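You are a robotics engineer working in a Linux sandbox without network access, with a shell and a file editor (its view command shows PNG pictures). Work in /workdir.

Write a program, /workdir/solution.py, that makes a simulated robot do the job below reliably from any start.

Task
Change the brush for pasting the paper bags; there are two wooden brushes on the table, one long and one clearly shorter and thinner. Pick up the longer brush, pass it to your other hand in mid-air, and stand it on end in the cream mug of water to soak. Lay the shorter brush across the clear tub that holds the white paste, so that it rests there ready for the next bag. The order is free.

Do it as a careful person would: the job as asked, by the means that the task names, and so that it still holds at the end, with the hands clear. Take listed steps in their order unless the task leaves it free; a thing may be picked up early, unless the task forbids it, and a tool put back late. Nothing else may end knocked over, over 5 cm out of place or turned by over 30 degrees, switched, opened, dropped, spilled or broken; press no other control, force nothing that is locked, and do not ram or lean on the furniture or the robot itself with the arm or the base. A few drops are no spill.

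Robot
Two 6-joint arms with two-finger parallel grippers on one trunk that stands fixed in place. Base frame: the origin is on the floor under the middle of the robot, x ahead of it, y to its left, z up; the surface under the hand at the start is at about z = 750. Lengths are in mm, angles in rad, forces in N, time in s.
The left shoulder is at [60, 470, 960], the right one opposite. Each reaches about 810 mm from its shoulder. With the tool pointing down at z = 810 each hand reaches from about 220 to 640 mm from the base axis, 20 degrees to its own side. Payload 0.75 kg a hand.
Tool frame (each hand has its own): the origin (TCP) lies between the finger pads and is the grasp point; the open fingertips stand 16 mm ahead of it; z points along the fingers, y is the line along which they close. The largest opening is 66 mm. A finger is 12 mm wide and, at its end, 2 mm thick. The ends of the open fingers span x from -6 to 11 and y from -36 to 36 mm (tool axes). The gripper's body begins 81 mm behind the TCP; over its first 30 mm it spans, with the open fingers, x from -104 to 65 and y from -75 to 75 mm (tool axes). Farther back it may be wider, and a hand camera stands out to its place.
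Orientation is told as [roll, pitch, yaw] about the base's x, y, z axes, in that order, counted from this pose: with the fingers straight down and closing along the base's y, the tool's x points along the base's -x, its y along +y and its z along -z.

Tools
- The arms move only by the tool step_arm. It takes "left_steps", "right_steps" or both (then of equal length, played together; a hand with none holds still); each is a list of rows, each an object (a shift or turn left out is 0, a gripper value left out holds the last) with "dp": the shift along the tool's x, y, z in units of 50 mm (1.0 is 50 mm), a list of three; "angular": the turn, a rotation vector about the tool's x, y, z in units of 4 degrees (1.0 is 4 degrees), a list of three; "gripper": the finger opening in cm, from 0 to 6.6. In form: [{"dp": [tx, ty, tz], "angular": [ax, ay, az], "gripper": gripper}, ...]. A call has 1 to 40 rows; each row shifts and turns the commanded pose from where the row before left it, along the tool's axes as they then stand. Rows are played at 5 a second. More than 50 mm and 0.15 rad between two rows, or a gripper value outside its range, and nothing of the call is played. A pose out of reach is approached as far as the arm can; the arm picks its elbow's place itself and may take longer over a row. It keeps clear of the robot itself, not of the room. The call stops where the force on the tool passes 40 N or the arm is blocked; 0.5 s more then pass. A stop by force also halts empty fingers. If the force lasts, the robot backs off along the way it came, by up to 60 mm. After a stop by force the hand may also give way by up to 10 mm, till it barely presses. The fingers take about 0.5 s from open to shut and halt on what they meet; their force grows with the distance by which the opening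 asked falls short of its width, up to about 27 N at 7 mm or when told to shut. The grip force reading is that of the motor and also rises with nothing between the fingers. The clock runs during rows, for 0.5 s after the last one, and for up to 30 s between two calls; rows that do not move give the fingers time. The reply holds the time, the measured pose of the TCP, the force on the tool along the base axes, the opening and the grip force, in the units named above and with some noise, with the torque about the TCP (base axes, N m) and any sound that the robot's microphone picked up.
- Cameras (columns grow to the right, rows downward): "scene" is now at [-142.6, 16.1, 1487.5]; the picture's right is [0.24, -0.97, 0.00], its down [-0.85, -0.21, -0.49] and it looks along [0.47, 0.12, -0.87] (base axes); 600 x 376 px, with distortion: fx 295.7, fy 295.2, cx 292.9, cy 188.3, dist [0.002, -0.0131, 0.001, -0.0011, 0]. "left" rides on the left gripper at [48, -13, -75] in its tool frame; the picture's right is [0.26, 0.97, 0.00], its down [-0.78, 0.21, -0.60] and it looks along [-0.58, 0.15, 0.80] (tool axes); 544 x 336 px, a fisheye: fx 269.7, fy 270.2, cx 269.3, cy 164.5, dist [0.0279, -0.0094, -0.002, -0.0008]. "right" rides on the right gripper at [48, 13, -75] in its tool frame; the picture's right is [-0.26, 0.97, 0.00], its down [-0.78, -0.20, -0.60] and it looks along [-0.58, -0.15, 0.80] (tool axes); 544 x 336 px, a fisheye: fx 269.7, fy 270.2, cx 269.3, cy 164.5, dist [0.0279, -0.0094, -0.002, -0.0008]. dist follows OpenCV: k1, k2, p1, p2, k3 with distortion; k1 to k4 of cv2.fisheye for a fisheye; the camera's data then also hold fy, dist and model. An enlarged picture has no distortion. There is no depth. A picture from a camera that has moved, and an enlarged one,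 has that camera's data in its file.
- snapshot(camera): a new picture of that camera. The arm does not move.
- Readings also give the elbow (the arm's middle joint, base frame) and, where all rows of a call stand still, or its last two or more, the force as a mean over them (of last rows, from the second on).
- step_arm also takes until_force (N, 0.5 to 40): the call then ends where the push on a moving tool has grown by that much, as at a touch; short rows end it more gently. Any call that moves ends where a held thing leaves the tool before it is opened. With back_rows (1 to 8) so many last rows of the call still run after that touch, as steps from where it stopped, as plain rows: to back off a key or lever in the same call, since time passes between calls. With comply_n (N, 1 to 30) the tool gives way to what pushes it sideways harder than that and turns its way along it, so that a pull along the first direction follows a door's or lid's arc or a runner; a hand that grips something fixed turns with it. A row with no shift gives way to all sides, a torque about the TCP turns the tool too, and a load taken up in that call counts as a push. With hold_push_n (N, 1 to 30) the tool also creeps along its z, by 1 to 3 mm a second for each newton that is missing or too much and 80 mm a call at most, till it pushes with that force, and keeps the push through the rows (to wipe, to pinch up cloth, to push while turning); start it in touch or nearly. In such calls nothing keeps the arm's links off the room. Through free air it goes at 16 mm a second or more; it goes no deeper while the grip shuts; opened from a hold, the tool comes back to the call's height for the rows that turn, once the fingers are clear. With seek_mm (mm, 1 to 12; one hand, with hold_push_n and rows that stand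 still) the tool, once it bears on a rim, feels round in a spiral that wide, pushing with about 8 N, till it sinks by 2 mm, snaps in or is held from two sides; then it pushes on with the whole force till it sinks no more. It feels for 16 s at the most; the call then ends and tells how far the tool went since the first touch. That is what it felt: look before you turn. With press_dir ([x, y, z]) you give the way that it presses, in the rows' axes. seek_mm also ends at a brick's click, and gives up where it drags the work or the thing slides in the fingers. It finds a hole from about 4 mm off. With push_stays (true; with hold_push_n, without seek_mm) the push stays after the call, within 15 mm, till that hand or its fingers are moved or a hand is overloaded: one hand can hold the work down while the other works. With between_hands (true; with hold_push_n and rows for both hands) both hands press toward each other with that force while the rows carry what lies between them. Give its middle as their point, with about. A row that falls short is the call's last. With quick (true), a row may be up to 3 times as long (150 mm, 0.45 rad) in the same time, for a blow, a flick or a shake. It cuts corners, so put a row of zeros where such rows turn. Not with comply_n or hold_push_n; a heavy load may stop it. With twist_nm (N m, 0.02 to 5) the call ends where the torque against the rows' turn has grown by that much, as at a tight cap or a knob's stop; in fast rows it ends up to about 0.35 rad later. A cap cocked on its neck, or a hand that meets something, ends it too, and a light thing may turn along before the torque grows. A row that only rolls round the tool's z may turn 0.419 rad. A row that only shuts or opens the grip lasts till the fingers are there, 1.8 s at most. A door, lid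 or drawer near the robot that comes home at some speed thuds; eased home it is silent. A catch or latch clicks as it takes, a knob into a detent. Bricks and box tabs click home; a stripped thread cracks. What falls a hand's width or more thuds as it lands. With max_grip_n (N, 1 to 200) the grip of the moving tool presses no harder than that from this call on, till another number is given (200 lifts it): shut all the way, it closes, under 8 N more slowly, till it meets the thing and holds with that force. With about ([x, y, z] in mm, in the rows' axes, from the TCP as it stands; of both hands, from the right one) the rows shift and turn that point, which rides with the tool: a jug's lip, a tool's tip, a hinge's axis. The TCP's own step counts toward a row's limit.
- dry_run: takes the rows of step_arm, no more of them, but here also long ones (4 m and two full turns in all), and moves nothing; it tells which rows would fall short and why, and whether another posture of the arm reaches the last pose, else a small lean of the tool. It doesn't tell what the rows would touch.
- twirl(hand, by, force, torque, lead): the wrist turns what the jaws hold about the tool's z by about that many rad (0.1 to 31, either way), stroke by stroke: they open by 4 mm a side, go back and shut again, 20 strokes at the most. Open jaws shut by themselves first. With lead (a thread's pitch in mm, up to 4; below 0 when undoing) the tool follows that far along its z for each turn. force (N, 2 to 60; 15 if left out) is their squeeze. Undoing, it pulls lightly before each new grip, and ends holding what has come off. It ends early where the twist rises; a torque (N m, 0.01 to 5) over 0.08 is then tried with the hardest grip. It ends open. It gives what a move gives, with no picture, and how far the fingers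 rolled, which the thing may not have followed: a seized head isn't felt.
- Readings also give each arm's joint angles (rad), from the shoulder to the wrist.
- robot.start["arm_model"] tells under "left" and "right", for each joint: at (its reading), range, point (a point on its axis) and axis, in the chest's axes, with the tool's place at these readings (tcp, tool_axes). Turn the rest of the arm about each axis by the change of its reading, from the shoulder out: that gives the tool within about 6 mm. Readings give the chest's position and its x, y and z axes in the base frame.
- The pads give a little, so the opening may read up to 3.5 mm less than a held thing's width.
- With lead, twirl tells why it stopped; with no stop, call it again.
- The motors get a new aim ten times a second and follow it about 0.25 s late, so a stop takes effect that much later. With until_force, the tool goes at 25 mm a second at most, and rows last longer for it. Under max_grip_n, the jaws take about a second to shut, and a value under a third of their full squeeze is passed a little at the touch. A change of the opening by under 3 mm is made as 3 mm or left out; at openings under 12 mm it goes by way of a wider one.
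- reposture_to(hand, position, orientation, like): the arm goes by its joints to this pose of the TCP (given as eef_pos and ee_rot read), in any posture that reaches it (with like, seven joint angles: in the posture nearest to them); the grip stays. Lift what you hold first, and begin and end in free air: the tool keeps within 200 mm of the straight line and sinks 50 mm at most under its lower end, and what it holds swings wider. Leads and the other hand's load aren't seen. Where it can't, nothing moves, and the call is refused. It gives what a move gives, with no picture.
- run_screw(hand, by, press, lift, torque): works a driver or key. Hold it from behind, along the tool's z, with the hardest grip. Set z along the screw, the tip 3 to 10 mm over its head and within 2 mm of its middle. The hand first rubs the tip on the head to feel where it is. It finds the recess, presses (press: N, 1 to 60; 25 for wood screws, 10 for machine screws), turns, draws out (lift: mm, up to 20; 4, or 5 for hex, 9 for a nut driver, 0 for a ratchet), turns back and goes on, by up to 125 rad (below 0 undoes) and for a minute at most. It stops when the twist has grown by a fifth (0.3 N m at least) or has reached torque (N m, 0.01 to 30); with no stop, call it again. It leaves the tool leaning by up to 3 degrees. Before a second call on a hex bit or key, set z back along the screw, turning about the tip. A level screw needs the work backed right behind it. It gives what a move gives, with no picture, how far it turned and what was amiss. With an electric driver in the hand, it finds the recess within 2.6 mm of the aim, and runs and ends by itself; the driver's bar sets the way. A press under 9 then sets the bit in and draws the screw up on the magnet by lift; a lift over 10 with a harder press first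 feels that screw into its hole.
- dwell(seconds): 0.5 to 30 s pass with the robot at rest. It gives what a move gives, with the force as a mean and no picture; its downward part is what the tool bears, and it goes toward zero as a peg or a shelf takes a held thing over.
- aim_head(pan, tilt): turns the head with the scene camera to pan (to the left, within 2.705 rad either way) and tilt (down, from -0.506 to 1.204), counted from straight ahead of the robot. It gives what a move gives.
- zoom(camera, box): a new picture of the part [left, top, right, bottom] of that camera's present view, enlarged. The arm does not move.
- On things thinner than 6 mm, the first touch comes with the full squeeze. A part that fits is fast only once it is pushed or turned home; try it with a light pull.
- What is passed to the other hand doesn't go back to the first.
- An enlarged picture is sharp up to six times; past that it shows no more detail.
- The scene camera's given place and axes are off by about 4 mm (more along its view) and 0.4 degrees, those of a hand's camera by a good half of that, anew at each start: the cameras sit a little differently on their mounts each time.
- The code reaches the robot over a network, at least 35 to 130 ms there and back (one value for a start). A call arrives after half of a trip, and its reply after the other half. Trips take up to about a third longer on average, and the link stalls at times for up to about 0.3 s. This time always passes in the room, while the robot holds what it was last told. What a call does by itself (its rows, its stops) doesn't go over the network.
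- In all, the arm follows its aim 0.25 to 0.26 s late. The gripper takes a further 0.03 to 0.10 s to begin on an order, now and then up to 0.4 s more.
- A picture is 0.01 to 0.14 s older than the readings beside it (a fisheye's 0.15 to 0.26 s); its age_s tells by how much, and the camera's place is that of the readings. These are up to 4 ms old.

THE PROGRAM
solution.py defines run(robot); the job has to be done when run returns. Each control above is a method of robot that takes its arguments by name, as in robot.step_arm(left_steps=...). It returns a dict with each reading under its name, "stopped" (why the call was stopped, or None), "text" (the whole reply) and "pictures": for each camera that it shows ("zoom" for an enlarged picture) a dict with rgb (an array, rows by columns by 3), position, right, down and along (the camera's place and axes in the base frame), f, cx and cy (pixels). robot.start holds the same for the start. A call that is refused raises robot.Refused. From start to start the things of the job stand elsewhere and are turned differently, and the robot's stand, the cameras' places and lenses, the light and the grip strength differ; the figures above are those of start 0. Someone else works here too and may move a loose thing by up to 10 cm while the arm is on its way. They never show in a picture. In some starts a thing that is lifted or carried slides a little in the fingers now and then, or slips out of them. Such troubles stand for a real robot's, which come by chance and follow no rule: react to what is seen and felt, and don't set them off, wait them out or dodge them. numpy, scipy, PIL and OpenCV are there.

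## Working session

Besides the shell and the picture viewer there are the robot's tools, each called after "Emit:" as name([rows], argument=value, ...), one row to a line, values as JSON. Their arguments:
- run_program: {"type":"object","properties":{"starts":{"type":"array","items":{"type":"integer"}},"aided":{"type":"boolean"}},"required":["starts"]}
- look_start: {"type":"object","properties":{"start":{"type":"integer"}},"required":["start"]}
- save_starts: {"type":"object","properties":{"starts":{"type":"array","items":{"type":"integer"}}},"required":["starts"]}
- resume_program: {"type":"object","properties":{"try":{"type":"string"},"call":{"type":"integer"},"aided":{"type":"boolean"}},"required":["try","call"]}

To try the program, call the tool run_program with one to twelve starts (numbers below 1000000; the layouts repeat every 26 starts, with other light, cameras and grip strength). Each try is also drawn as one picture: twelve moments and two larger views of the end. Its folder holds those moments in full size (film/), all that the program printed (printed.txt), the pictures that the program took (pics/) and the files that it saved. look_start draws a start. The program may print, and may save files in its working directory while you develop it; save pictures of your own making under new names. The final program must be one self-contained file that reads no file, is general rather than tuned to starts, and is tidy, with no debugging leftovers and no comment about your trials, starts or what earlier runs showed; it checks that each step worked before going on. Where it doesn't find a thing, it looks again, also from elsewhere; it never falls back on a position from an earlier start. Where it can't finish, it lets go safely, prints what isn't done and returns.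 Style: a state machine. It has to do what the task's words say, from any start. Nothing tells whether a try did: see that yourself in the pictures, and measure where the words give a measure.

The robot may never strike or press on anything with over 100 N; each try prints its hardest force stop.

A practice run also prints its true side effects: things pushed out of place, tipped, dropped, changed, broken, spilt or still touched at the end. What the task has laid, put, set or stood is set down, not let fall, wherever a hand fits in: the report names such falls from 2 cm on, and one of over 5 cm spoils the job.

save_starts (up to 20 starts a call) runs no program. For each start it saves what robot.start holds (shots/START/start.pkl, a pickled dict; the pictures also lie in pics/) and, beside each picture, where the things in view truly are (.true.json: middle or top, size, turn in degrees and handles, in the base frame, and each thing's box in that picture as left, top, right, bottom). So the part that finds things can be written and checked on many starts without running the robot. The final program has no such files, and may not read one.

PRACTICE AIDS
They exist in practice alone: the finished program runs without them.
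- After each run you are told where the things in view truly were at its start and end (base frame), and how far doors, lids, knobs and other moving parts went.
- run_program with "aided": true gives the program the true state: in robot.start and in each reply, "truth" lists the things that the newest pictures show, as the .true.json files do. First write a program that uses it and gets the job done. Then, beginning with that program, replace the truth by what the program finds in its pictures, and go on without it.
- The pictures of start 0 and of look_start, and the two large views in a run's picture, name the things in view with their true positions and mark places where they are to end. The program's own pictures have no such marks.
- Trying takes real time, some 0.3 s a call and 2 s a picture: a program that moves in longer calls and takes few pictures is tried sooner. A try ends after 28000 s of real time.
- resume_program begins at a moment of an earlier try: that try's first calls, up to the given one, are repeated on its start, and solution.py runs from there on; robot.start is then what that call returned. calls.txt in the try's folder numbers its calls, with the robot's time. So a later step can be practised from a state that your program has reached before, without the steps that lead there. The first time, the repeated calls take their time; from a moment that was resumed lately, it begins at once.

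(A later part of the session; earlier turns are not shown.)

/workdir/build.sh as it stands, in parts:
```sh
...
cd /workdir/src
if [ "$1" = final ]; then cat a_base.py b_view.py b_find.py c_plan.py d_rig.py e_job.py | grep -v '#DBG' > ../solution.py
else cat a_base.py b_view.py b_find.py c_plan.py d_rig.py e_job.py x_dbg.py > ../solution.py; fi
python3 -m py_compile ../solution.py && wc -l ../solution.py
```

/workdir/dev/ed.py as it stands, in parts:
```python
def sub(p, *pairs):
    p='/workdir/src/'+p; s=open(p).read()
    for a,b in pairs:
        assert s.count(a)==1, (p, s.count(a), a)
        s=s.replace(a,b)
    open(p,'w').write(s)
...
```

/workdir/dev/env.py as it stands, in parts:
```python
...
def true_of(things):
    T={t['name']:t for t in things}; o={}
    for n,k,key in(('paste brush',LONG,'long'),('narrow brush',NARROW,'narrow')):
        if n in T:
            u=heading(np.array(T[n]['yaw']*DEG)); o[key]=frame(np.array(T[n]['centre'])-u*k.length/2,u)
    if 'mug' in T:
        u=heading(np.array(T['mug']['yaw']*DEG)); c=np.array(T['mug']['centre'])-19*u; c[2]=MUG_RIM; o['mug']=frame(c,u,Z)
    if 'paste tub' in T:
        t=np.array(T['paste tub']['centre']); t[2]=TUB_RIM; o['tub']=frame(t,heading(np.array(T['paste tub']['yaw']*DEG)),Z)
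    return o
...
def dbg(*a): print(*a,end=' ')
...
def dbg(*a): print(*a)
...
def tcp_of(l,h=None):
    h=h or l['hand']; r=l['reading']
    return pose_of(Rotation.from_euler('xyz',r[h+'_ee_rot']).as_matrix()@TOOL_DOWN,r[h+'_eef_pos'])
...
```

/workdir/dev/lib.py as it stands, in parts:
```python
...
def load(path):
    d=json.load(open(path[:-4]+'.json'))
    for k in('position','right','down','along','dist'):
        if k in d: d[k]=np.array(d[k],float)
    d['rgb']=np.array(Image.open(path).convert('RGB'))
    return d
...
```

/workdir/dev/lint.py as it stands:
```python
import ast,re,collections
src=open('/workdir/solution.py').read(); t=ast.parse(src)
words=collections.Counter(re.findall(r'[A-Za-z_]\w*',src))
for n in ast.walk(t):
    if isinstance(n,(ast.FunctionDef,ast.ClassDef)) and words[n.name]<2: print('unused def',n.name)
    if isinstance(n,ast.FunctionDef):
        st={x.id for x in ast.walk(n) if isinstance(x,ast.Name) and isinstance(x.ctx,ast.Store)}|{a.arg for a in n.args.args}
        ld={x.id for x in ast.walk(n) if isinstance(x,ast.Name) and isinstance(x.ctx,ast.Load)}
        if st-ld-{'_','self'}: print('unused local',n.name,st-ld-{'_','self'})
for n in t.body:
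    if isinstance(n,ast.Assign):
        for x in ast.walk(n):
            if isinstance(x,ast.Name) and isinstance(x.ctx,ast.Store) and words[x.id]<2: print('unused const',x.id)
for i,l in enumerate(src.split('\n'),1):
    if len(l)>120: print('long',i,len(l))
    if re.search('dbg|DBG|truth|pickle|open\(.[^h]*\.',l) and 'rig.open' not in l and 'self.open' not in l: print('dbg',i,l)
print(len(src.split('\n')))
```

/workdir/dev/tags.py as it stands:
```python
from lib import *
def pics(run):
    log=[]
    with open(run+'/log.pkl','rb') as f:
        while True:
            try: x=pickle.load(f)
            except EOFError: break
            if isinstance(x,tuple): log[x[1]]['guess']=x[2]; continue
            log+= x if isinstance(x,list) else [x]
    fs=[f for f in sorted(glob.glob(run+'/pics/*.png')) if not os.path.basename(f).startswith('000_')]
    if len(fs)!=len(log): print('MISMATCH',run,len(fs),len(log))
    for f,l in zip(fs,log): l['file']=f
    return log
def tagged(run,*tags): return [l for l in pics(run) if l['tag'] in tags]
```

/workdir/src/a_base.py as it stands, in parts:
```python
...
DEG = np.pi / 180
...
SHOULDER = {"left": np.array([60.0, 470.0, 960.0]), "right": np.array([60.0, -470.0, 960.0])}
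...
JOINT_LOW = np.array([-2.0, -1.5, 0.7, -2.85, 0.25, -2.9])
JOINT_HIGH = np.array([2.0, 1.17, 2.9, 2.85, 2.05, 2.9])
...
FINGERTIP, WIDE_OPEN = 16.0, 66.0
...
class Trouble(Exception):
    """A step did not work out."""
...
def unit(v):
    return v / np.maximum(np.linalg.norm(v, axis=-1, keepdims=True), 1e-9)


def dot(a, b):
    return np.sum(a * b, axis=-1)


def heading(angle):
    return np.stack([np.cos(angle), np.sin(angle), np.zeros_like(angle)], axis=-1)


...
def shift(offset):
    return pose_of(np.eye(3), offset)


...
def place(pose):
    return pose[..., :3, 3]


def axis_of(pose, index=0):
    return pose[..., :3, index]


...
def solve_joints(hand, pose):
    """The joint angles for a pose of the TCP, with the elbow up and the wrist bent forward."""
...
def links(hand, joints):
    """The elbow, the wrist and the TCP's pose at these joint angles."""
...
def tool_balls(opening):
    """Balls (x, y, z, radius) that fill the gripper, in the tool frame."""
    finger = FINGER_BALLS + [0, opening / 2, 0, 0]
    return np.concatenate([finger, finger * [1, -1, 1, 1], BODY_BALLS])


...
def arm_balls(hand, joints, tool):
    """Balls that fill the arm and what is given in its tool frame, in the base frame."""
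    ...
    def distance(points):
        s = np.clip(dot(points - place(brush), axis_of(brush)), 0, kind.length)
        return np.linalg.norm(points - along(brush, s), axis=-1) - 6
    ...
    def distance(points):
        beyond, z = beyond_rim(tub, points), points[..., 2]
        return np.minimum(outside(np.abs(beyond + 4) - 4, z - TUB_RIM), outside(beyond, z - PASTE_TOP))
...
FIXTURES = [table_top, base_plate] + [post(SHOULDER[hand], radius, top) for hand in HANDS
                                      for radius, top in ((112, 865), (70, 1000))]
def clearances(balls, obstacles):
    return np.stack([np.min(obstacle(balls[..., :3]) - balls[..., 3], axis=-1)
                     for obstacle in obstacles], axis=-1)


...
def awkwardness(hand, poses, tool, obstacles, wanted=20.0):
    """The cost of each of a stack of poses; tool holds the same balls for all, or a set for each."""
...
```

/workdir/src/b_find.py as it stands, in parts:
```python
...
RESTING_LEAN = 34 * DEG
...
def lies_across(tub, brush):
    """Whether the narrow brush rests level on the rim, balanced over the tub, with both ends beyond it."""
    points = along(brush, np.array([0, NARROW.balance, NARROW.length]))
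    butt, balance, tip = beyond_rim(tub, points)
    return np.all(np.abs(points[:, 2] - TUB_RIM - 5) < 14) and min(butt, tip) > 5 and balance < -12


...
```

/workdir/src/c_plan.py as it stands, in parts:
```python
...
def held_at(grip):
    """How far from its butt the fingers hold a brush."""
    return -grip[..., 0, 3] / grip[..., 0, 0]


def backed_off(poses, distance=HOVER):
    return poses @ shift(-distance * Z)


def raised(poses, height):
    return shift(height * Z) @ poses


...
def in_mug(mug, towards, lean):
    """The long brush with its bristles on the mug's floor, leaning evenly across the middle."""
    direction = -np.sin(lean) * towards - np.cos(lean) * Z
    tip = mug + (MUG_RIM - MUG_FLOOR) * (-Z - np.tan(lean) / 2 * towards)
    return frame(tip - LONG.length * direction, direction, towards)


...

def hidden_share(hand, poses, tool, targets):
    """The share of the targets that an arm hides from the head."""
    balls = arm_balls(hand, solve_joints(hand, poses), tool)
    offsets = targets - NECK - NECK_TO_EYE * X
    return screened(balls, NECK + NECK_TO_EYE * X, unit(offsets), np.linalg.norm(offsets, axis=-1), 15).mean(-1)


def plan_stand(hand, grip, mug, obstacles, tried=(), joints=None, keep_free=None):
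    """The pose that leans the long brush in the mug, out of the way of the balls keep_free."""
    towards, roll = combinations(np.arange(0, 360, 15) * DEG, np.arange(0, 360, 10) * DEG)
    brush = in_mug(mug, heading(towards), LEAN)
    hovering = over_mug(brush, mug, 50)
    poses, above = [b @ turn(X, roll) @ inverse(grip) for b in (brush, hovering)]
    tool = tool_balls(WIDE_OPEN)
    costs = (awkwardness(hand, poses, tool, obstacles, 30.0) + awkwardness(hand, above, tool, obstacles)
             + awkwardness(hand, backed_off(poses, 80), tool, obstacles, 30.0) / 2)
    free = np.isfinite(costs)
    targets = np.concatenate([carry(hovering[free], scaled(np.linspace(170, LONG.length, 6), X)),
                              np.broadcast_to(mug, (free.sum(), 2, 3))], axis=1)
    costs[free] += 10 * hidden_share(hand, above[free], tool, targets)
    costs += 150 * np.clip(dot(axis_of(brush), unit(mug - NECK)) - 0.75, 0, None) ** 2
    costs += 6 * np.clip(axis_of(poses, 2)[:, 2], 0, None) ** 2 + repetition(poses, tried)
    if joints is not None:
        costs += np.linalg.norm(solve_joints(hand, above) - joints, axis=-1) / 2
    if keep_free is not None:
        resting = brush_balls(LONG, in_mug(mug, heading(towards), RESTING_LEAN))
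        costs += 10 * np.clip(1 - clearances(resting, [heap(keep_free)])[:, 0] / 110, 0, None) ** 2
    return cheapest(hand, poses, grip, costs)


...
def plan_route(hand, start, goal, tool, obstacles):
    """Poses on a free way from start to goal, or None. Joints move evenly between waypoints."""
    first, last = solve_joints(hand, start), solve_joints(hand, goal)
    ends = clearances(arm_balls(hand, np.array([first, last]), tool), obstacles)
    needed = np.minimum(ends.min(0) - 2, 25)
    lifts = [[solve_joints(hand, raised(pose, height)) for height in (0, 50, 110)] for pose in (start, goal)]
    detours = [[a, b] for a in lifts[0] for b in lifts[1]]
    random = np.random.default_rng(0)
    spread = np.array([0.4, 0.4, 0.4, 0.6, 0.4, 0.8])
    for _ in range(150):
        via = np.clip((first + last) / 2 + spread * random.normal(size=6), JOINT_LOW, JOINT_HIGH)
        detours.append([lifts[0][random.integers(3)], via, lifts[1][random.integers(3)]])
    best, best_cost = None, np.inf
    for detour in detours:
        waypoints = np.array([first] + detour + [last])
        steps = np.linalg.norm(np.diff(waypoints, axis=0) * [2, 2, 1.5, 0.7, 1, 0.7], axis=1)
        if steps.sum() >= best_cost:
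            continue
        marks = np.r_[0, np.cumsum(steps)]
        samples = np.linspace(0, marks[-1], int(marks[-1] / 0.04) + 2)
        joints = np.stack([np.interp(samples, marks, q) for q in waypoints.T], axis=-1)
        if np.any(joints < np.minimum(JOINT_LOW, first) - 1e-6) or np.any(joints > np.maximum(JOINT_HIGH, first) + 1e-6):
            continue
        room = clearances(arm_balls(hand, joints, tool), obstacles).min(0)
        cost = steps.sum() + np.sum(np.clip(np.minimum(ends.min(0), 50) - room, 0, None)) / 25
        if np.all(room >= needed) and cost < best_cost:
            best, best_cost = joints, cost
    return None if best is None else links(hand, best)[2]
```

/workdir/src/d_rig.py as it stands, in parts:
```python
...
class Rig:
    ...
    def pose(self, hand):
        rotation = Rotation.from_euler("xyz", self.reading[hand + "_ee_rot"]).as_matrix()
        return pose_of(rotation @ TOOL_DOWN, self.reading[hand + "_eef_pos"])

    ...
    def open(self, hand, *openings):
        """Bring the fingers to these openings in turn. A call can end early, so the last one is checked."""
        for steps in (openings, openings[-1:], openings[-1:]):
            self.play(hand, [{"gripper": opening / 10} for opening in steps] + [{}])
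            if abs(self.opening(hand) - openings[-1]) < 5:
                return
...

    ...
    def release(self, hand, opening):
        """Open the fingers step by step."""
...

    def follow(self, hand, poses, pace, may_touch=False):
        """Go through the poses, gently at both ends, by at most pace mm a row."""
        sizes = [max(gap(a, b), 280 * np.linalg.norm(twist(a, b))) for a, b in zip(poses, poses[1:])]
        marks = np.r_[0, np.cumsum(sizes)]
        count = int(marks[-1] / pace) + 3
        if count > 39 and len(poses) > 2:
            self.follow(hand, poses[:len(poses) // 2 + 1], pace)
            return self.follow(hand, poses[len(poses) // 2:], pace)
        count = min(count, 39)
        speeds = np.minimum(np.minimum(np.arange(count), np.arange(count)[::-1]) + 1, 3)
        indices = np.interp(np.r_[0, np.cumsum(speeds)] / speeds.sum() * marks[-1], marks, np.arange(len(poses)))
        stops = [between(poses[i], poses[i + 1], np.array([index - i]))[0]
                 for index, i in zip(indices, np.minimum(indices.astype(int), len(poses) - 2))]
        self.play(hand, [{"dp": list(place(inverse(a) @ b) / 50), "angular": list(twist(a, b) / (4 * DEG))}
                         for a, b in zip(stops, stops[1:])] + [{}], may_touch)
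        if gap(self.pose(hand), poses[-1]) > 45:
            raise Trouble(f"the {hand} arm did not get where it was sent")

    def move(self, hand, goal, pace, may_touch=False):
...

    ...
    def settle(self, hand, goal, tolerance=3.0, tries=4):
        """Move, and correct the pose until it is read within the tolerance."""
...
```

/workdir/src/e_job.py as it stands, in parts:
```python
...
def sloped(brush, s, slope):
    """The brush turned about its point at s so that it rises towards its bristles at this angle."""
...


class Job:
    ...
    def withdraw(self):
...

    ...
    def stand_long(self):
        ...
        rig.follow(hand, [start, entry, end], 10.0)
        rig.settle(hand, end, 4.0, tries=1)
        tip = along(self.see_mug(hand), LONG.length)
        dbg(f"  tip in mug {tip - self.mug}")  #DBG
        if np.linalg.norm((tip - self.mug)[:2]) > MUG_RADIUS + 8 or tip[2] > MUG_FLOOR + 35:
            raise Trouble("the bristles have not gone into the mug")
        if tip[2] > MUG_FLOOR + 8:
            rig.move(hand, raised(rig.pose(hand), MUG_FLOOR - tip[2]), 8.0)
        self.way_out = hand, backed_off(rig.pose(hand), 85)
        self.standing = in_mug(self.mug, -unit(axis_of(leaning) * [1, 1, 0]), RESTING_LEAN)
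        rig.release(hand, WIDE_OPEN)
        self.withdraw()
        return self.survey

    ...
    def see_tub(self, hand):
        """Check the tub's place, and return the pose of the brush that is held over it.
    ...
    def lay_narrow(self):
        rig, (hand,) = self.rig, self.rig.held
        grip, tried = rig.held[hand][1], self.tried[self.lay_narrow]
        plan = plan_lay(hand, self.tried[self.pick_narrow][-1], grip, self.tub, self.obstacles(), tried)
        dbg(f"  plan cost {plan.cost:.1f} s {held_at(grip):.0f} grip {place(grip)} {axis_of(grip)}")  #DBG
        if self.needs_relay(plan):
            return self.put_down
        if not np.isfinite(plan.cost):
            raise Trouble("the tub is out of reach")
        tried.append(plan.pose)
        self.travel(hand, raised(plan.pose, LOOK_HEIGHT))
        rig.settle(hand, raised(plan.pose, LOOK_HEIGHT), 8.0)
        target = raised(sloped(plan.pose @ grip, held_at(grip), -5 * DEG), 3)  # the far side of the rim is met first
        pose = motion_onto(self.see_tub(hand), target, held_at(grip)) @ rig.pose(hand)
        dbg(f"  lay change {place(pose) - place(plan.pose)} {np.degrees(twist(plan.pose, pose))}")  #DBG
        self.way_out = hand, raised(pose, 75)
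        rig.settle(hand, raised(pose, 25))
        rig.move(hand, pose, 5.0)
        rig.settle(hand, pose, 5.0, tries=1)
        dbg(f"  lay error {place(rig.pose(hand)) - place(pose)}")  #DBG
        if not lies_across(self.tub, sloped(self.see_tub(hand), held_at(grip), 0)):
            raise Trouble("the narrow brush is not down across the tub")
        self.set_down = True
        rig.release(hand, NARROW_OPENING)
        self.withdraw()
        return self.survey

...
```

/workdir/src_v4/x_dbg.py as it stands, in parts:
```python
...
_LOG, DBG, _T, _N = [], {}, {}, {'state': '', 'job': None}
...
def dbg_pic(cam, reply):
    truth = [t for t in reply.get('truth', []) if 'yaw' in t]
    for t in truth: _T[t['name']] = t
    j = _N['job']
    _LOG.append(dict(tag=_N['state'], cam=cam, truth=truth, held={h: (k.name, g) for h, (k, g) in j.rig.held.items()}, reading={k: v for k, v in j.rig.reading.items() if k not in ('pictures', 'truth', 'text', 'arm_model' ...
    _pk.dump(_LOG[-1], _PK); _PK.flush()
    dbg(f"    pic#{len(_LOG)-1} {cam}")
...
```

```bash
cd /workdir && sed -n '62,91p;150,203p' runs/031_start185/dbg.txt | cut -c1-250
```

```text
      t49 l n8 p[369.7 106.1 943.6] q[ -28   37   80  -60   91 -147] F[0 0 3] w48.4 g0.0 
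      t52 l n11 p[423.8 162.7 980.8] q[ -20   39   69  -58  103 -151] F[-22   6   0] w48.4 g0.1 
      t57 l n23 p[ 344.1  471.  1075.7] q[  1 -14 102   0  93   0] F[14 -2  8] w48.4 g0.0 
STATE stand_long t57 cpu6
  plan cost 3.3 s 121
      t62 r n16 p[ 464.8   88.5 1098.9] q[  65   37   64 -101   40  -52] F[ 0  2 -7] w5.5 g30.2 
    pic#12 zoom
    pic#13 zoom
    mug share 0.89 ring 1.00
    mug share 0.90 ring 0.96
    mugs [426.5 168.2 845. ] [440.6 164.4 845. ]
    measure n64 whole[1 0] n61 whole[0 1] misfit 3.2 bias 0.04 d [-28.4  -0.1  -3.3] a [-1.7  0.6]
  held mid[ 452.2   90.2 1078.8] yaw107.7 el-68.6 TRUE [451.0, 97.0, 1068.0] yaw116.0 el66 foot907.0
  TIPERR [ 1.3  1.9 10.9] true [ -1.6 -18.8  64.1]
  tip over mug [ -0.3 -16.9  75. ] lean 21
      t68 r n7 p[ 466.5  100.3 1080.9] q[  65   41   62 -105   41  -46] F[ -8 -19   0] w5.5 g29.8 
      t70 r n6 p[ 467.   105.4 1053.6] q[  65   43   62 -106   42  -44] F[2 1 4] w5.5 g29.8 
      t72 r n4 p[ 465.8  105.4 1048.9] q[  65   44   62 -106   42  -45] F[1 1 4] w5.5 g30.9 
    pic#14 zoom
    pic#15 zoom
    mug share 0.91 ring 0.85
    mug share 0.94 ring 0.92
    mugs [426.7 168.4 845. ] [440.7 164.5 845. ]
    measure n62 whole[1 0] n62 whole[0 0] misfit 3.3 bias 0.03 d [ 3.4 -1.6  0.7] a [ 0.4 -1.3]
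  held mid[ 453.6  107.2 1025. ] yaw110.9 el-68.3 TRUE [451.0, 114.0, 1013.0] yaw116.0 el67 foot852.0
  TIPERR [-1.6  2.7 13. ] true [-1.  -3.1  8.6]
  tip over mug [-2.6 -0.4 21.6] lean 22
      t80 r n15 p[465.5 118.9 948.8] q[  66   55   60 -115   46  -32] F[ -7 -18  10] w5.5 g30.0 
      t81 r n4 p[466.6 120.8 948.6] q[  66   56   59 -115   46  -32] F[ -6 -18  11] w5.5 g30.3 
    pic#16 zoom
  narrow mid[265.1 231.  755. ] yaw130.0 el0.0 TRUE [257.0, 238.0, 755.0] yaw130.0 el1 foot748.0
STATE pick_narrow t118 cpu14
  plan left cost 2.1+1.2 s 135 z [ 0.  0. -1.]
      t124 l n2 p[ 338.5  473.5 1075.4] q[  2 -15 103  -2  93   2] F[ 4 -2 -5] w38.2 g0.1 
      t127 l n13 p[265.1 239.5 858.5] q[-49   4 128   2  48  -1] F[ 3 -2  7] w38.2 g0.1 
      t128 l n5 p[258.6 240.4 830.7] q[-49   7 129   1  43   0] F[ 3 -1  6] w38.2 g0.0 
    pic#28 left
    measure n60 whole[1 0] misfit 2.3 bias 0.18 d [ 3.1 -4.5 -0. ] a [ 5.  -0.4]
  standoff 65.0 error [ 2.7 -5.6 -0.4] moved [-5.4 -0.5  0. ]
      t130 l n6 p[252.  238.6 794.7] q[-50  13 131   0  36   5] F[ 3 -2  5] w38.2 g0.1 
    pic#29 left
    measure n62 whole[1 0] misfit 3.8 bias 0.25 d [ 4.8 -2.8 -1.9] a [0.3 0.4]
  standoff 28.0 error [-0.1 -2.2 -1.2] moved [-7.8 -2.1  1.9]
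      t131 l n2 p[251.5 238.9 794.4] q[-50  13 131   0  36   5] F[ 1 -2  5] w26.3 g0.0 
      t133 l n7 p[251.  236.  765.7] q[-51  18 132   0  29   5] F[ 2 -1 15] w26.3 g0.0 
    pic#30 left
    measure n59 whole[1 0] misfit 4.9 bias 0.32 d [ 6.  -1.2 -1.3] a [-0.   0.1]
  standoff 0 error [ 1.5 -1.1 -3.5] moved [-8.8 -2.8  3.2]
      t135 l n2 p[252.9 237.6 765.4] q[-50  18 132   0  29   5] F[ 2  5 13] w8.6 g30.1 
      t136 l n5 p[246.5 242.8 775.8] q[-51  16 132   0  34   5] F[  2  -2 -11] w8.6 g30.0 
      t138 l n4 p[250.1 238.1 786.4] q[-51  14 132   0  34   4] F[ 2 -2 -9] w8.6 g29.5 
      t140 l n12 p[275.3 238.4 859.7] q[-47   5 125   0  50   9] F[ -2   0 -11] w8.6 g30.3 
STATE lay_narrow t140 cpu17
  plan cost 1.7 s 123 grip [-122.6   -0.     8.2] [ 1.  0. -0.]
      t144 l n16 p[284.7 333.3 918.4] q[-30 -12 131  -1  59  96] F[11 -7 -2] w8.6 g29.9 
    pic#31 zoom
    tub score 1.02 paste 1.00 2893
    measure n42 whole[1 0] misfit 17.8 bias 0.38 d [ 0.3  7.  -2.5] a [-6.6  2.1]
  held mid[291.3 330.5 913.5] yaw60.6 el-2.9 TRUE [280.0, 330.0, 908.0] yaw59.0 el8 foot886.0
  lay change [-5.2  4.9  0.2] [-1.9 -5.1  6.5]
      t149 l n9 p[278.4 342.2 848.4] q[-26  -4 140  -9  42 114] F[ 2 -2  7] w8.6 g29.9 
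      t150 l n4 p[275.8 343.4 843.3] q[-26  -3 140  -8  42 112] F[-3  4  2] w8.6 g30.5 
      t152 l n9 p[277.4 340.9 819.9] q[-26   2 141 -10  37 114] F[ 2  0 12] w8.3 g29.8 
  lay error [ 1.3 -1.1  1.6]
    pic#32 zoom
    tub score 0.87 paste 1.00 2078
    measure n47 whole[0 0] misfit 11.9 bias 0.12 d [-12.4   9.5  -1.3] a [-4.4 -0.4]
  held mid[276.8 326.  815.1] yaw51.9 el-4.7 TRUE [273.0, 336.0, 809.0] yaw53.0 el1 foot802.0
      t156 l n6 p[276.6 341.3 818.2] q[-26   2 141 -10  37 114] F[3 0 5] w24.4 g0.0 
      t159 l n10 p[270.6 343.7 884.4] q[-26  -9 137  -7  54 111] F[ -1  -1 -10] w24.4 g0.0 
STATE survey t159 cpu18
      t163 l n21 p[ 340.4  470.1 1079. ] q[  1 -15 102  -1  93   1] F[ 1 -2 -9] w24.4 g0.2 
    pic#33 zoom
    pic#34 zoom
    pic#35 zoom
    pic#36 zoom
    mug share 0.90 ring 0.90
    tub score 0.78 paste 1.00 3689
    standing score 1.00 towards 294 veer 0 lean 34
    handle 1 narrow brush n65 whole[1 1] tufts[0.1 1. ] misfit 11.6 bias -0.00 mid[278.2 331.5 811. ] yaw53.0 el0.0
  mug [434.5 166.2 845. ] 8 TRUE [412.0, 158.0, 797.0] yaw-135.0 foot750.0
  tub [291.4 350.9 806. ] 144 TRUE [283.0, 352.0, 778.0] yaw-37.0 foot750.0
  long mid[460.5 107.7 898.4] yaw114.0 el-56.0 TRUE [452.0, 113.0, 898.0] yaw115.0 el55 foot754.0
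  narrow mid[278.2 331.5 811. ] yaw53.0 el0.0 TRUE [273.0, 335.0, 810.0] yaw53.0 el0 foot805.0
```

```bash
cd /workdir/dev && python3 - <<'E'
from env import *
P=pics('/workdir/runs/031_start160')
for i,l in enumerate(P):
    T={t['name']:t for t in l['truth']}
    if 'mug' in T: print(i,l['tag'],l['reading']['time'],T['mug']['centre'],T['mug']['yaw'])
E
```

```text
0 survey 6.4 [372.0, -128.0, 797.0] 165.0
1 survey 6.4 [372.0, -128.0, 797.0] 165.0
2 survey 6.4 [372.0, -128.0, 797.0] 165.0
3 survey 6.4 [372.0, -128.0, 797.0] 165.0
4 pick_long 17.7 [372.0, -128.0, 797.0] 165.0
5 pick_long 21.0 [372.0, -128.0, 797.0] 165.0
6 pick_long 22.7 [372.0, -128.0, 797.0] 165.0
7 pass_on 31.0 [372.0, -128.0, 797.0] 165.0
8 pass_on 38.9 [372.0, -128.0, 797.0] 165.0
9 pass_on 42.2 [372.0, -128.0, 797.0] 165.0
10 pass_on 47.9 [372.0, -128.0, 797.0] 165.0
11 pass_on 49.9 [372.0, -128.0, 797.0] 165.0
12 stand_long 68.7 [372.0, -128.0, 797.0] 165.0
13 stand_long 68.7 [372.0, -128.0, 797.0] 165.0
14 stand_long 76.5 [372.0, -128.0, 797.0] 165.0
15 stand_long 76.5 [372.0, -128.0, 797.0] 165.0
16 stand_long 84.6 [372.0, -128.0, 797.0] 165.0
17 stand_long 84.6 [372.0, -128.0, 797.0] 165.0
18 survey 99.8 [377.0, -128.0, 797.0] 156.0
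19 survey 99.8 [377.0, -128.0, 797.0] 156.0
20 survey 99.8 [377.0, -128.0, 797.0] 156.0
21 survey 99.8 [377.0, -128.0, 797.0] 156.0
22 pick_narrow 111.5 [377.0, -128.0, 797.0] 156.0
23 pick_narrow 116.2 [377.0, -128.0, 797.0] 156.0
24 pick_narrow 120.7 [377.0, -128.0, 797.0] 156.0
25 lay_narrow 130.0 [377.0, -128.0, 797.0] 156.0
26 lay_narrow 137.7 [377.0, -128.0, 797.0] 156.0
27 survey 147.8 [377.0, -128.0, 797.0] 156.0
28 survey 147.8 [377.0, -128.0, 797.0] 156.0
29 survey 147.8 [377.0, -128.0, 797.0] 156.0
30 survey 147.8 [377.0, -128.0, 797.0] 156.0
```

```bash
cd /workdir/dev && cat > swing.py <<'E'
from env import *
import glob,sys
rows=[]
for run in sorted(glob.glob('/workdir/runs/0[2-9]*_start*')):
    if int(run.split('/')[-1][:3])<int(sys.argv[1]): continue
    try: P=pics(run)
    except Exception as e: continue
    idx=[i for i,l in enumerate(P) if l['tag']=='stand_long']
    if not idx: continue
    l=P[idx[-1]]; 
    nxt=[x for x in P[idx[-1]+1:] if x['tag']=='survey'][:4]
    A={t['name']:t for t in l['truth']+P[idx[-1]-1]['truth']}; B={t['name']:t for x in nxt for t in x['truth']}
    if not all(n in T for T in(A,B) for n in('mug','paste brush')) or not l['held']: continue
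    h=list(l['held'])[0]; tcp=tcp_of(l,h); g=l['held'][h][1]
    tow=-heading(np.array(A['paste brush']['yaw']*DEG)); b=axis_of(tcp@g)
    fall=unit(tow-dot(tow,b)*b)
    loc=tcp[:3,:3].T@fall
    w=lambda a:(a+180)%360-180
    rows.append((abs(loc[1]),f"{run.split('/')[-1]:14s} fall(tool) {np.round(loc,2).tolist()} s{held_at(g):.0f} swing {w(B['paste brush']['yaw']-A['paste brush']['yaw']):5.0f} mug turn {w(B['mug']['yaw']-A['mug']['yaw']):4.0f} shift {np.linalg.norm(np.subtract(B['mug']['centre'],A['mug']['centre'])):.0f} z {B['paste brush']['centre'][2]}"))
for r in sorted(rows): print(r[1])
E
python3 swing.py 25
```

```text
MISMATCH /workdir/runs/032_start177 2 0
MISMATCH /workdir/runs/033_start177 12 0
MISMATCH /workdir/runs/034_start177 16 0
026_start65    fall(tool) [-0.0, -0.64, -0.77] s142 swing    10 mug turn    0 shift 0 z 901.0
027_start81    fall(tool) [-0.08, 0.73, -0.68] s118 swing   -13 mug turn    0 shift 0 z 901.0
028_start81    fall(tool) [-0.08, 0.76, -0.64] s133 swing   -11 mug turn    0 shift 0 z 899.0
028_start154   fall(tool) [-0.02, 0.83, -0.55] s125 swing   -22 mug turn    0 shift 0 z 902.0
030_start131   fall(tool) [-0.13, 0.87, -0.48] s152 swing   -45 mug turn    0 shift 0 z 898.0
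027_start102   fall(tool) [0.02, 0.87, -0.5] s123 swing    -9 mug turn    0 shift 0 z 903.0
027_start78    fall(tool) [-0.1, -0.87, -0.48] s130 swing    15 mug turn    0 shift 0 z 903.0
030_start148   fall(tool) [-0.15, 0.88, 0.46] s111 swing     9 mug turn    0 shift 0 z 898.0
028_start102   fall(tool) [0.02, 0.88, -0.48] s119 swing    -7 mug turn    0 shift 0 z 903.0
028_start128   fall(tool) [0.03, 0.88, -0.47] s127 swing   -15 mug turn    0 shift 0 z 903.0
027_start76    fall(tool) [0.02, 0.9, -0.44] s126 swing   -19 mug turn    0 shift 0 z 898.0
026_start62    fall(tool) [-0.07, -0.9, -0.43] s95 swing    10 mug turn    0 shift 0 z 903.0
027_start97    fall(tool) [0.0, 0.9, -0.43] s157 swing   -10 mug turn    0 shift 0 z 902.0
030_start143   fall(tool) [-0.1, 0.91, -0.4] s155 swing    -4 mug turn    0 shift 0 z 903.0
030_start144   fall(tool) [0.07, 0.91, -0.4] s131 swing   -38 mug turn   -2 shift 1 z 899.0
027_start52    fall(tool) [0.02, -0.92, -0.39] s148 swing    17 mug turn    0 shift 0 z 898.0
025_start52    fall(tool) [0.02, -0.93, -0.37] s138 swing    13 mug turn    0 shift 0 z 902.0
031_start156   fall(tool) [-0.04, -0.93, -0.36] s136 swing     6 mug turn    0 shift 0 z 904.0
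027_start86    fall(tool) [0.0, 0.93, 0.36] s112 swing    -5 mug turn    0 shift 0 z 898.0
029_start123   fall(tool) [-0.02, 0.93, -0.36] s151 swing    -4 mug turn    0 shift 0 z 904.0
025_start71    fall(tool) [-0.05, 0.94, -0.34] s151 swing    -5 mug turn    0 shift 0 z 903.0
028_start86    fall(tool) [0.0, 0.94, 0.33] s112 swing   -14 mug turn    0 shift 0 z 899.0
026_start57    fall(tool) [0.03, -0.95, -0.3] s112 swing    16 mug turn    0 shift 0 z 899.0
031_start160   fall(tool) [0.02, 0.96, 0.29] s115 swing  -119 mug turn   -9 shift 5 z 898.0
031_start176   fall(tool) [-0.07, 0.96, 0.27] s110 swing   -31 mug turn    0 shift 0 z 900.0
031_start168   fall(tool) [0.03, 0.96, 0.27] s116 swing     3 mug turn    0 shift 0 z 899.0
029_start107   fall(tool) [0.05, 0.96, 0.26] s121 swing    -4 mug turn    0 shift 0 z 898.0
030_start141   fall(tool) [-0.12, 0.96, -0.23] s124 swing     0 mug turn    0 shift 0 z 898.0
027_start57    fall(tool) [0.09, 0.97, -0.24] s114 swing    -5 mug turn    0 shift 0 z 902.0
028_start180   fall(tool) [-0.02, 0.97, -0.26] s109 swing    -3 mug turn    0 shift 0 z 898.0
026_start63    fall(tool) [-0.13, 0.97, -0.22] s123 swing     0 mug turn    0 shift 0 z 898.0
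025_start70    fall(tool) [0.0, 0.97, 0.22] s115 swing     0 mug turn    0 shift 0 z 898.0
025_start76    fall(tool) [0.04, 0.97, -0.22] s123 swing     0 mug turn    0 shift 0 z 898.0
025_start96    fall(tool) [-0.05, 0.98, 0.19] s105 swing   -30 mug turn    0 shift 0 z 898.0
030_start149   fall(tool) [-0.02, 0.98, -0.19] s154 swing     6 mug turn    0 shift 0 z 898.0
027_start64    fall(tool) [0.05, 0.98, 0.17] s113 swing   -25 mug turn    0 shift 0 z 898.0
030_start145   fall(tool) [-0.01, 0.98, -0.17] s149 swing     0 mug turn    0 shift 0 z 898.0
031_start181   fall(tool) [0.06, 0.99, 0.16] s101 swing    -5 mug turn    0 shift 0 z 898.0
030_start136   fall(tool) [-0.01, 0.99, 0.14] s97 swing   -18 mug turn    0 shift 0 z 898.0
031_start173   fall(tool) [-0.06, 0.99, -0.09] s123 swing    -1 mug turn    0 shift 0 z 900.0
030_start137   fall(tool) [0.05, 0.99, 0.09] s138 swing   -14 mug turn    0 shift 0 z 899.0
031_start185   fall(tool) [0.03, 0.99, 0.1] s146 swing    -4 mug turn    0 shift 0 z 898.0
026_start66    fall(tool) [0.1, 1.0, -0.02] s128 swing     2 mug turn    0 shift 0 z 898.0
026_start58    fall(tool) [0.03, 1.0, -0.09] s103 swing   -24 mug turn    0 shift 0 z 899.0
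027_start87    fall(tool) [0.06, 1.0, 0.06] s84 swing   -57 mug turn    0 shift 0 z 898.0
030_start132   fall(tool) [0.02, 1.0, 0.07] s100 swing   -15 mug turn    0 shift 0 z 898.0
031_start172   fall(tool) [-0.05, 1.0, -0.05] s151 swing     2 mug turn    0 shift 0 z 898.0
030_start135   fall(tool) [0.06, 1.0, 0.03] s115 swing    -5 mug turn    0 shift 0 z 898.0
031_start178   fall(tool) [-0.03, 1.0, -0.04] s120 swing    -5 mug turn    0 shift 0 z 898.0
031_start165   fall(tool) [0.04, 1.0, 0.01] s87 swing   -51 mug turn    0 shift 0 z 900.0
031_start177   fall(tool) [0.02, 1.0, -0.03] s113 swing     0 mug turn    0 shift 0 z 902.0
031_start179   fall(tool) [-0.03, 1.0, 0.0] s131 swing     1 mug turn    0 shift 0 z 898.0
025_start44    fall(tool) [0.02, 1.0, -0.02] s122 swing     0 mug turn    0 shift 0 z 898.0
030_start140   fall(tool) [-0.01, 1.0, 0.01] s117 swing   -12 mug turn    0 shift 0 z 900.0
```

```bash
cd /workdir/dev && python3 - <<'E'
from env import *
P=pics('/workdir/runs/031_start185')
l=P[17]; p=tcp_of(l,'right'); print(p, l['reading']['right_joint angles'], l['reading']['right_elbow'])
print(place(backed_off(p,85)), np.degrees(solve_joints('right',backed_off(p,85))))
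q=solve_joints('right',p); print(np.degrees(q), links('right',q)[:2])
q=np.radians([74,50,81,-119,59,-19]); print(links('right',q))
b=arm_balls('right',solve_joints('right',p),tool_balls(66)); print(clearances(b,FIXTURES))
b=arm_balls('right',q,tool_balls(66)); print(clearances(b,FIXTURES))
import pickle
s=pickle.load(open('/workdir/shots/3/start.pkl','rb'))
for j in s['arm_model']['right']['joints'] if 'joints' in s['arm_model']['right'] else s['arm_model']['right']: print(j)
E
sed -n 50,66p ../runs/031_start185/calls.txt
```

```text
[[  0.2   0.4   0.9 466.6]
 [ -0.4  -0.8   0.4 120.8]
 [  0.9  -0.4  -0.  948.6]
 [  0.    0.    0.    1. ]] [1.152, 0.979, 0.0, 1.026, -2.009, 0.81, -0.56] [175.1, -212.2, 1077.9]
[389.6  84.8 949.7] [  72.5   44.5   82.4 -118.2   56.7  -21.7]
[  66.    56.    59.  -115.2   46.4  -32. ] (array([ 174.8, -212.2, 1078. ]), array([285.4,  36.2, 951.1]))
(array([ 134. , -212.1, 1106.9]), array([196.4,   5.6, 910. ]), array([[  0.2,   0.4,   0.9, 377. ],
       [ -0.3,  -0.8,   0.4,  91.4],
       [  0.9,  -0.4,  -0. , 905.2],
       [  0. ,   0. ,   0. ,   1. ]]))
[ 94.4 111.1 331.1 361.4 144.6  79.3]
[ 51.7  29.9 294.1 331.7 159.2  78.3]
at
range
point
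axis
slides
tcp
tool_axes
50 82.9 s zoom
51 84.9 s aim_head
52 84.9 s zoom
53 87.0 s step_arm
54 88.4 s step_arm
55 91.2 s step_arm
56 98.1 s step_arm
57 99.8 s aim_head
58 99.8 s zoom
59 99.9 s zoom
60 100.0 s zoom
61 100.0 s zoom
62 104.2 s step_arm
63 107.6 s step_arm
64 109.1 s step_arm
65 109.2 s snapshot
66 111.0 s step_arm
```

View /workdir/runs/031_start185/film.png

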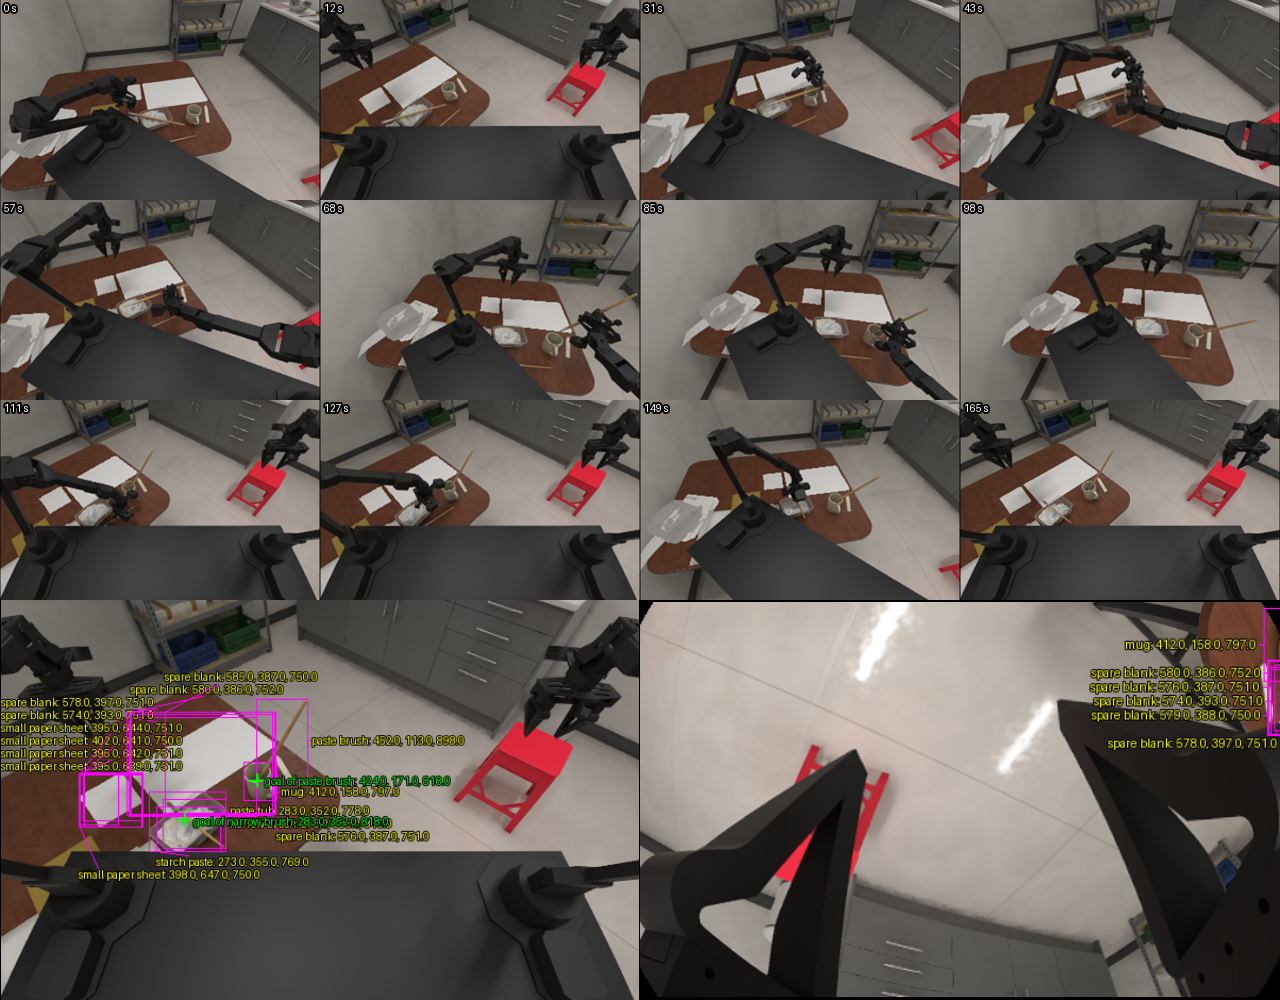

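```bash
cd /workdir/dev && cat > dip.py <<'E'
from env import *
import glob,sys,re
rows=[]
for run in sorted(glob.glob('/workdir/runs/0[2-9]*_start*')):
    if int(run.split('/')[-1][:3])<int(sys.argv[1]) or not os.path.exists(run+'/dbg.txt'): continue
    txt=open(run+'/dbg.txt').read()
    m=list(re.finditer(r'tip in mug.*?\n(.*?)(STATE|  TROUBLE)',txt,re.S))
    if not m: continue
    P=pics(run)
    l=[l for l in P if l['tag']=='stand_long'][-1]
    if not l['held']: continue
    h=list(l['held'])[0]; tcp=tcp_of(l,h)
    ps=[np.array(x.split(),float) for x in re.findall(r' p\[(.*?)\]',m[-1].group(1))]
    if len(ps)<2: continue
    tcp[:3,3]=ps[-2]; goal=backed_off(tcp,85); e=ps[-1]-place(goal)
    end=goal.copy(); end[:3,3]=ps[-1]
    c=clearances(arm_balls(h,solve_joints(h,end),tool_balls(66)),FIXTURES[:2])
    rows.append((e[2],f"{run.split('/')[-1]:14s} {h} err {e} reach {np.linalg.norm(place(tcp)-200*axis_of(tcp,2)-SHOULDER[h]):.0f} room {c}"))
for r in sorted(rows)[:14]+sorted(rows)[-4:]: print(r[1])
print(len(rows), np.median([r[0] for r in rows]))
E
python3 dip.py 25
```

```text
031_start185   right err [ -8.    1.7 -47. ] reach 554 room [48.8 26.6]
028_start154   right err [ -6.6   8.8 -39.3] reach 542 room [ 24.7 169.8]
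029_start107   right err [ -3.1   2.  -37.9] reach 547 room [94.3 91.1]
026_start57    left err [ -8.1  -5.7 -28.9] reach 531 room [ 71.2 182. ]
025_start76    right err [ -3.8   7.8 -28.7] reach 546 room [ 51.8 184.7]
028_start128   right err [ -1.7   4.6 -28.7] reach 547 room [ 39.1 174.8]
027_start102   right err [ -3.    4.1 -28.6] reach 543 room [ 40.5 176.8]
027_start81    right err [ -3.7   2.4 -26.8] reach 542 room [ 50.4 171.1]
028_start102   right err [ -1.8   2.9 -26.6] reach 539 room [ 45.1 179.9]
030_start135   right err [ -4.    4.2 -25.7] reach 402 room [ 81.6 172.2]
031_start176   right err [ -7.3   5.  -25. ] reach 376 room [101.  137.1]
028_start81    right err [ -3.    0.8 -24.6] reach 550 room [ 43.5 168.3]
028_start180   right err [ -2.2   5.1 -23.3] reach 538 room [ 66.8 193.1]
031_start181   right err [ -2.3   3.8 -22.6] reach 425 room [100.7 192.1]
030_start141   right err [ 7.3 -4.7  4.8] reach 426 room [ 77.8 210.1]
030_start143   right err [ 7.7 -5.   5.7] reach 444 room [ 49.3 187.1]
030_start131   right err [ 9.3 -6.9 14.7] reach 283 room [69.8 90.7]
030_start145   right err [  9.3 -10.9  16.3] reach 379 room [ 70.4 178.2]
54 -13.247574168976087
```

```bash
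cd /workdir && cp -r src src_v5 && cat dev/ed.py && python3 - <<'E'
import sys; sys.path.insert(0,'/workdir/dev')
from ed import *
sub('c_plan.py',
('''def hidden_share(hand''','''def drawn_back(poses, towards, distance=85.0):
    """The open hand follows the long brush as that tips onto the mug's rim, and draws back by the distance."""
    return shift(25 * towards + distance / 5 * Z) @ backed_off(poses, distance)


def hidden_share(hand'''),
('awkwardness(hand, backed_off(poses, 80), tool, obstacles, 30.0) / 2)','awkwardness(hand, drawn_back(poses, heading(towards)), tool, obstacles, 45.0) / 2)'),
('''        if np.any(joints < np.minimum(JOINT_LOW, first) - 1e-6) or np.any(joints > np.maximum(JOINT_HIGH, first) + 1e-6):
''','''        if not np.allclose(joints, np.clip(joints, np.minimum(JOINT_LOW, first), np.maximum(JOINT_HIGH, first))):
'''))
sub('d_rig.py',('poses[-1]) > 45:','poses[-1]) > 60:'))
sub('e_job.py',
('''        self.way_out = hand, backed_off(rig.pose(hand), 85)
        self.standing = in_mug(self.mug, -unit(axis_of(leaning) * [1, 1, 0]), RESTING_LEAN)
        rig.release(hand, WIDE_OPEN)
        self.withdraw()
''','''        pose, towards = rig.pose(hand), -unit(axis_of(leaning) * [1, 1, 0])
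        self.way_out = hand, drawn_back(pose, towards)
        self.standing = in_mug(self.mug, towards, RESTING_LEAN)
        rig.release(hand, WIDE_OPEN)
        rig.move(hand, drawn_back(pose, towards, 0.0), 10.0)
        self.withdraw()
'''),
('''        rig.settle(hand, raised(pose, 25))
        rig.move(hand, pose, 5.0)
        rig.settle(hand, pose, 5.0, tries=1)
        dbg(f"  lay error {place(rig.pose(hand)) - place(pose)}")  #DBG
        if not lies_across(self.tub, sloped(self.see_tub(hand), held_at(grip), 0)):
            raise Trouble("the narrow brush is not down across the tub")
        self.set_down = True
''','''        rig.settle(hand, raised(pose, 25))
        if not lies_across(self.tub, raised(sloped(self.see_tub(hand), held_at(grip), 0), -25)):
            raise Trouble("the narrow brush is not in place over the tub")
        rig.move(hand, pose, 5.0)
        rig.settle(hand, pose, 5.0, tries=1)
        dbg(f"  lay error {place(rig.pose(hand)) - place(pose)}")  #DBG
        if rig.pose(hand)[2, 3] > pose[2, 3] + 12:
            raise Trouble("the narrow brush does not come down on the tub")
        self.set_down = True
'''))
sub('x_dbg.py',
("    for t in truth: _T[t['name']] = t\n","    for t in truth: _T[t['name']] = t\n    paste = [(t['centre'], t['top_z']) for t in reply.get('truth', []) if t['name'] == 'starch paste']\n    if paste and paste != _N.get('paste'): _N['paste'] = paste; dbg('  PASTE', *paste)\n"))
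E
./build.sh final && python3 dev/lint.py; ./build.sh; grep -n -A14 "^def lies_across" src/b_find.py
```

```text
def sub(p, *pairs):
    p='/workdir/src/'+p; s=open(p).read()
    for a,b in pairs:
        assert s.count(a)==1, (p, s.count(a), a)
        s=s.replace(a,b)
    open(p,'w').write(s)
def block(p,start,end,new):
    p='/workdir/src/'+p; s=open(p).read(); a=s.index(start); b=s.index(end,a); open(p,'w').write(s[:a]+new+s[b:])
1568 ../solution.py
long 431 121
1569
1650 ../solution.py
319:def lies_across(tub, brush):
320-    """Whether the narrow brush rests level on the rim, balanced over the tub, with both ends beyond it."""
321-    points = along(brush, np.array([0, NARROW.balance, NARROW.length]))
322-    butt, balance, tip = beyond_rim(tub, points)
323-    return np.all(np.abs(points[:, 2] - TUB_RIM - 5) < 14) and min(butt, tip) > 5 and balance < -12
324-
325-
326-class Eyes:
327-    """Takes the pictures."""
328-
329-    def __init__(self, robot):
330-        self.robot, pictures = robot, robot.start["pictures"]
331-        self.casts = {camera: colour_cast(picture["rgb"]) for camera, picture in pictures.items()}
332-        self.size = np.array(pictures["scene"]["rgb"].shape[1::-1])
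333-        self.scene = View(pictures["scene"], 1.0)/workdir/dev/lint.py:16: SyntaxWarning: invalid escape sequence '\('
  if re.search('dbg|DBG|truth|pickle|open\(.[^h]*\.',l) and 'rig.open' not in l and 'self.open' not in l: print('dbg',i,l)
```

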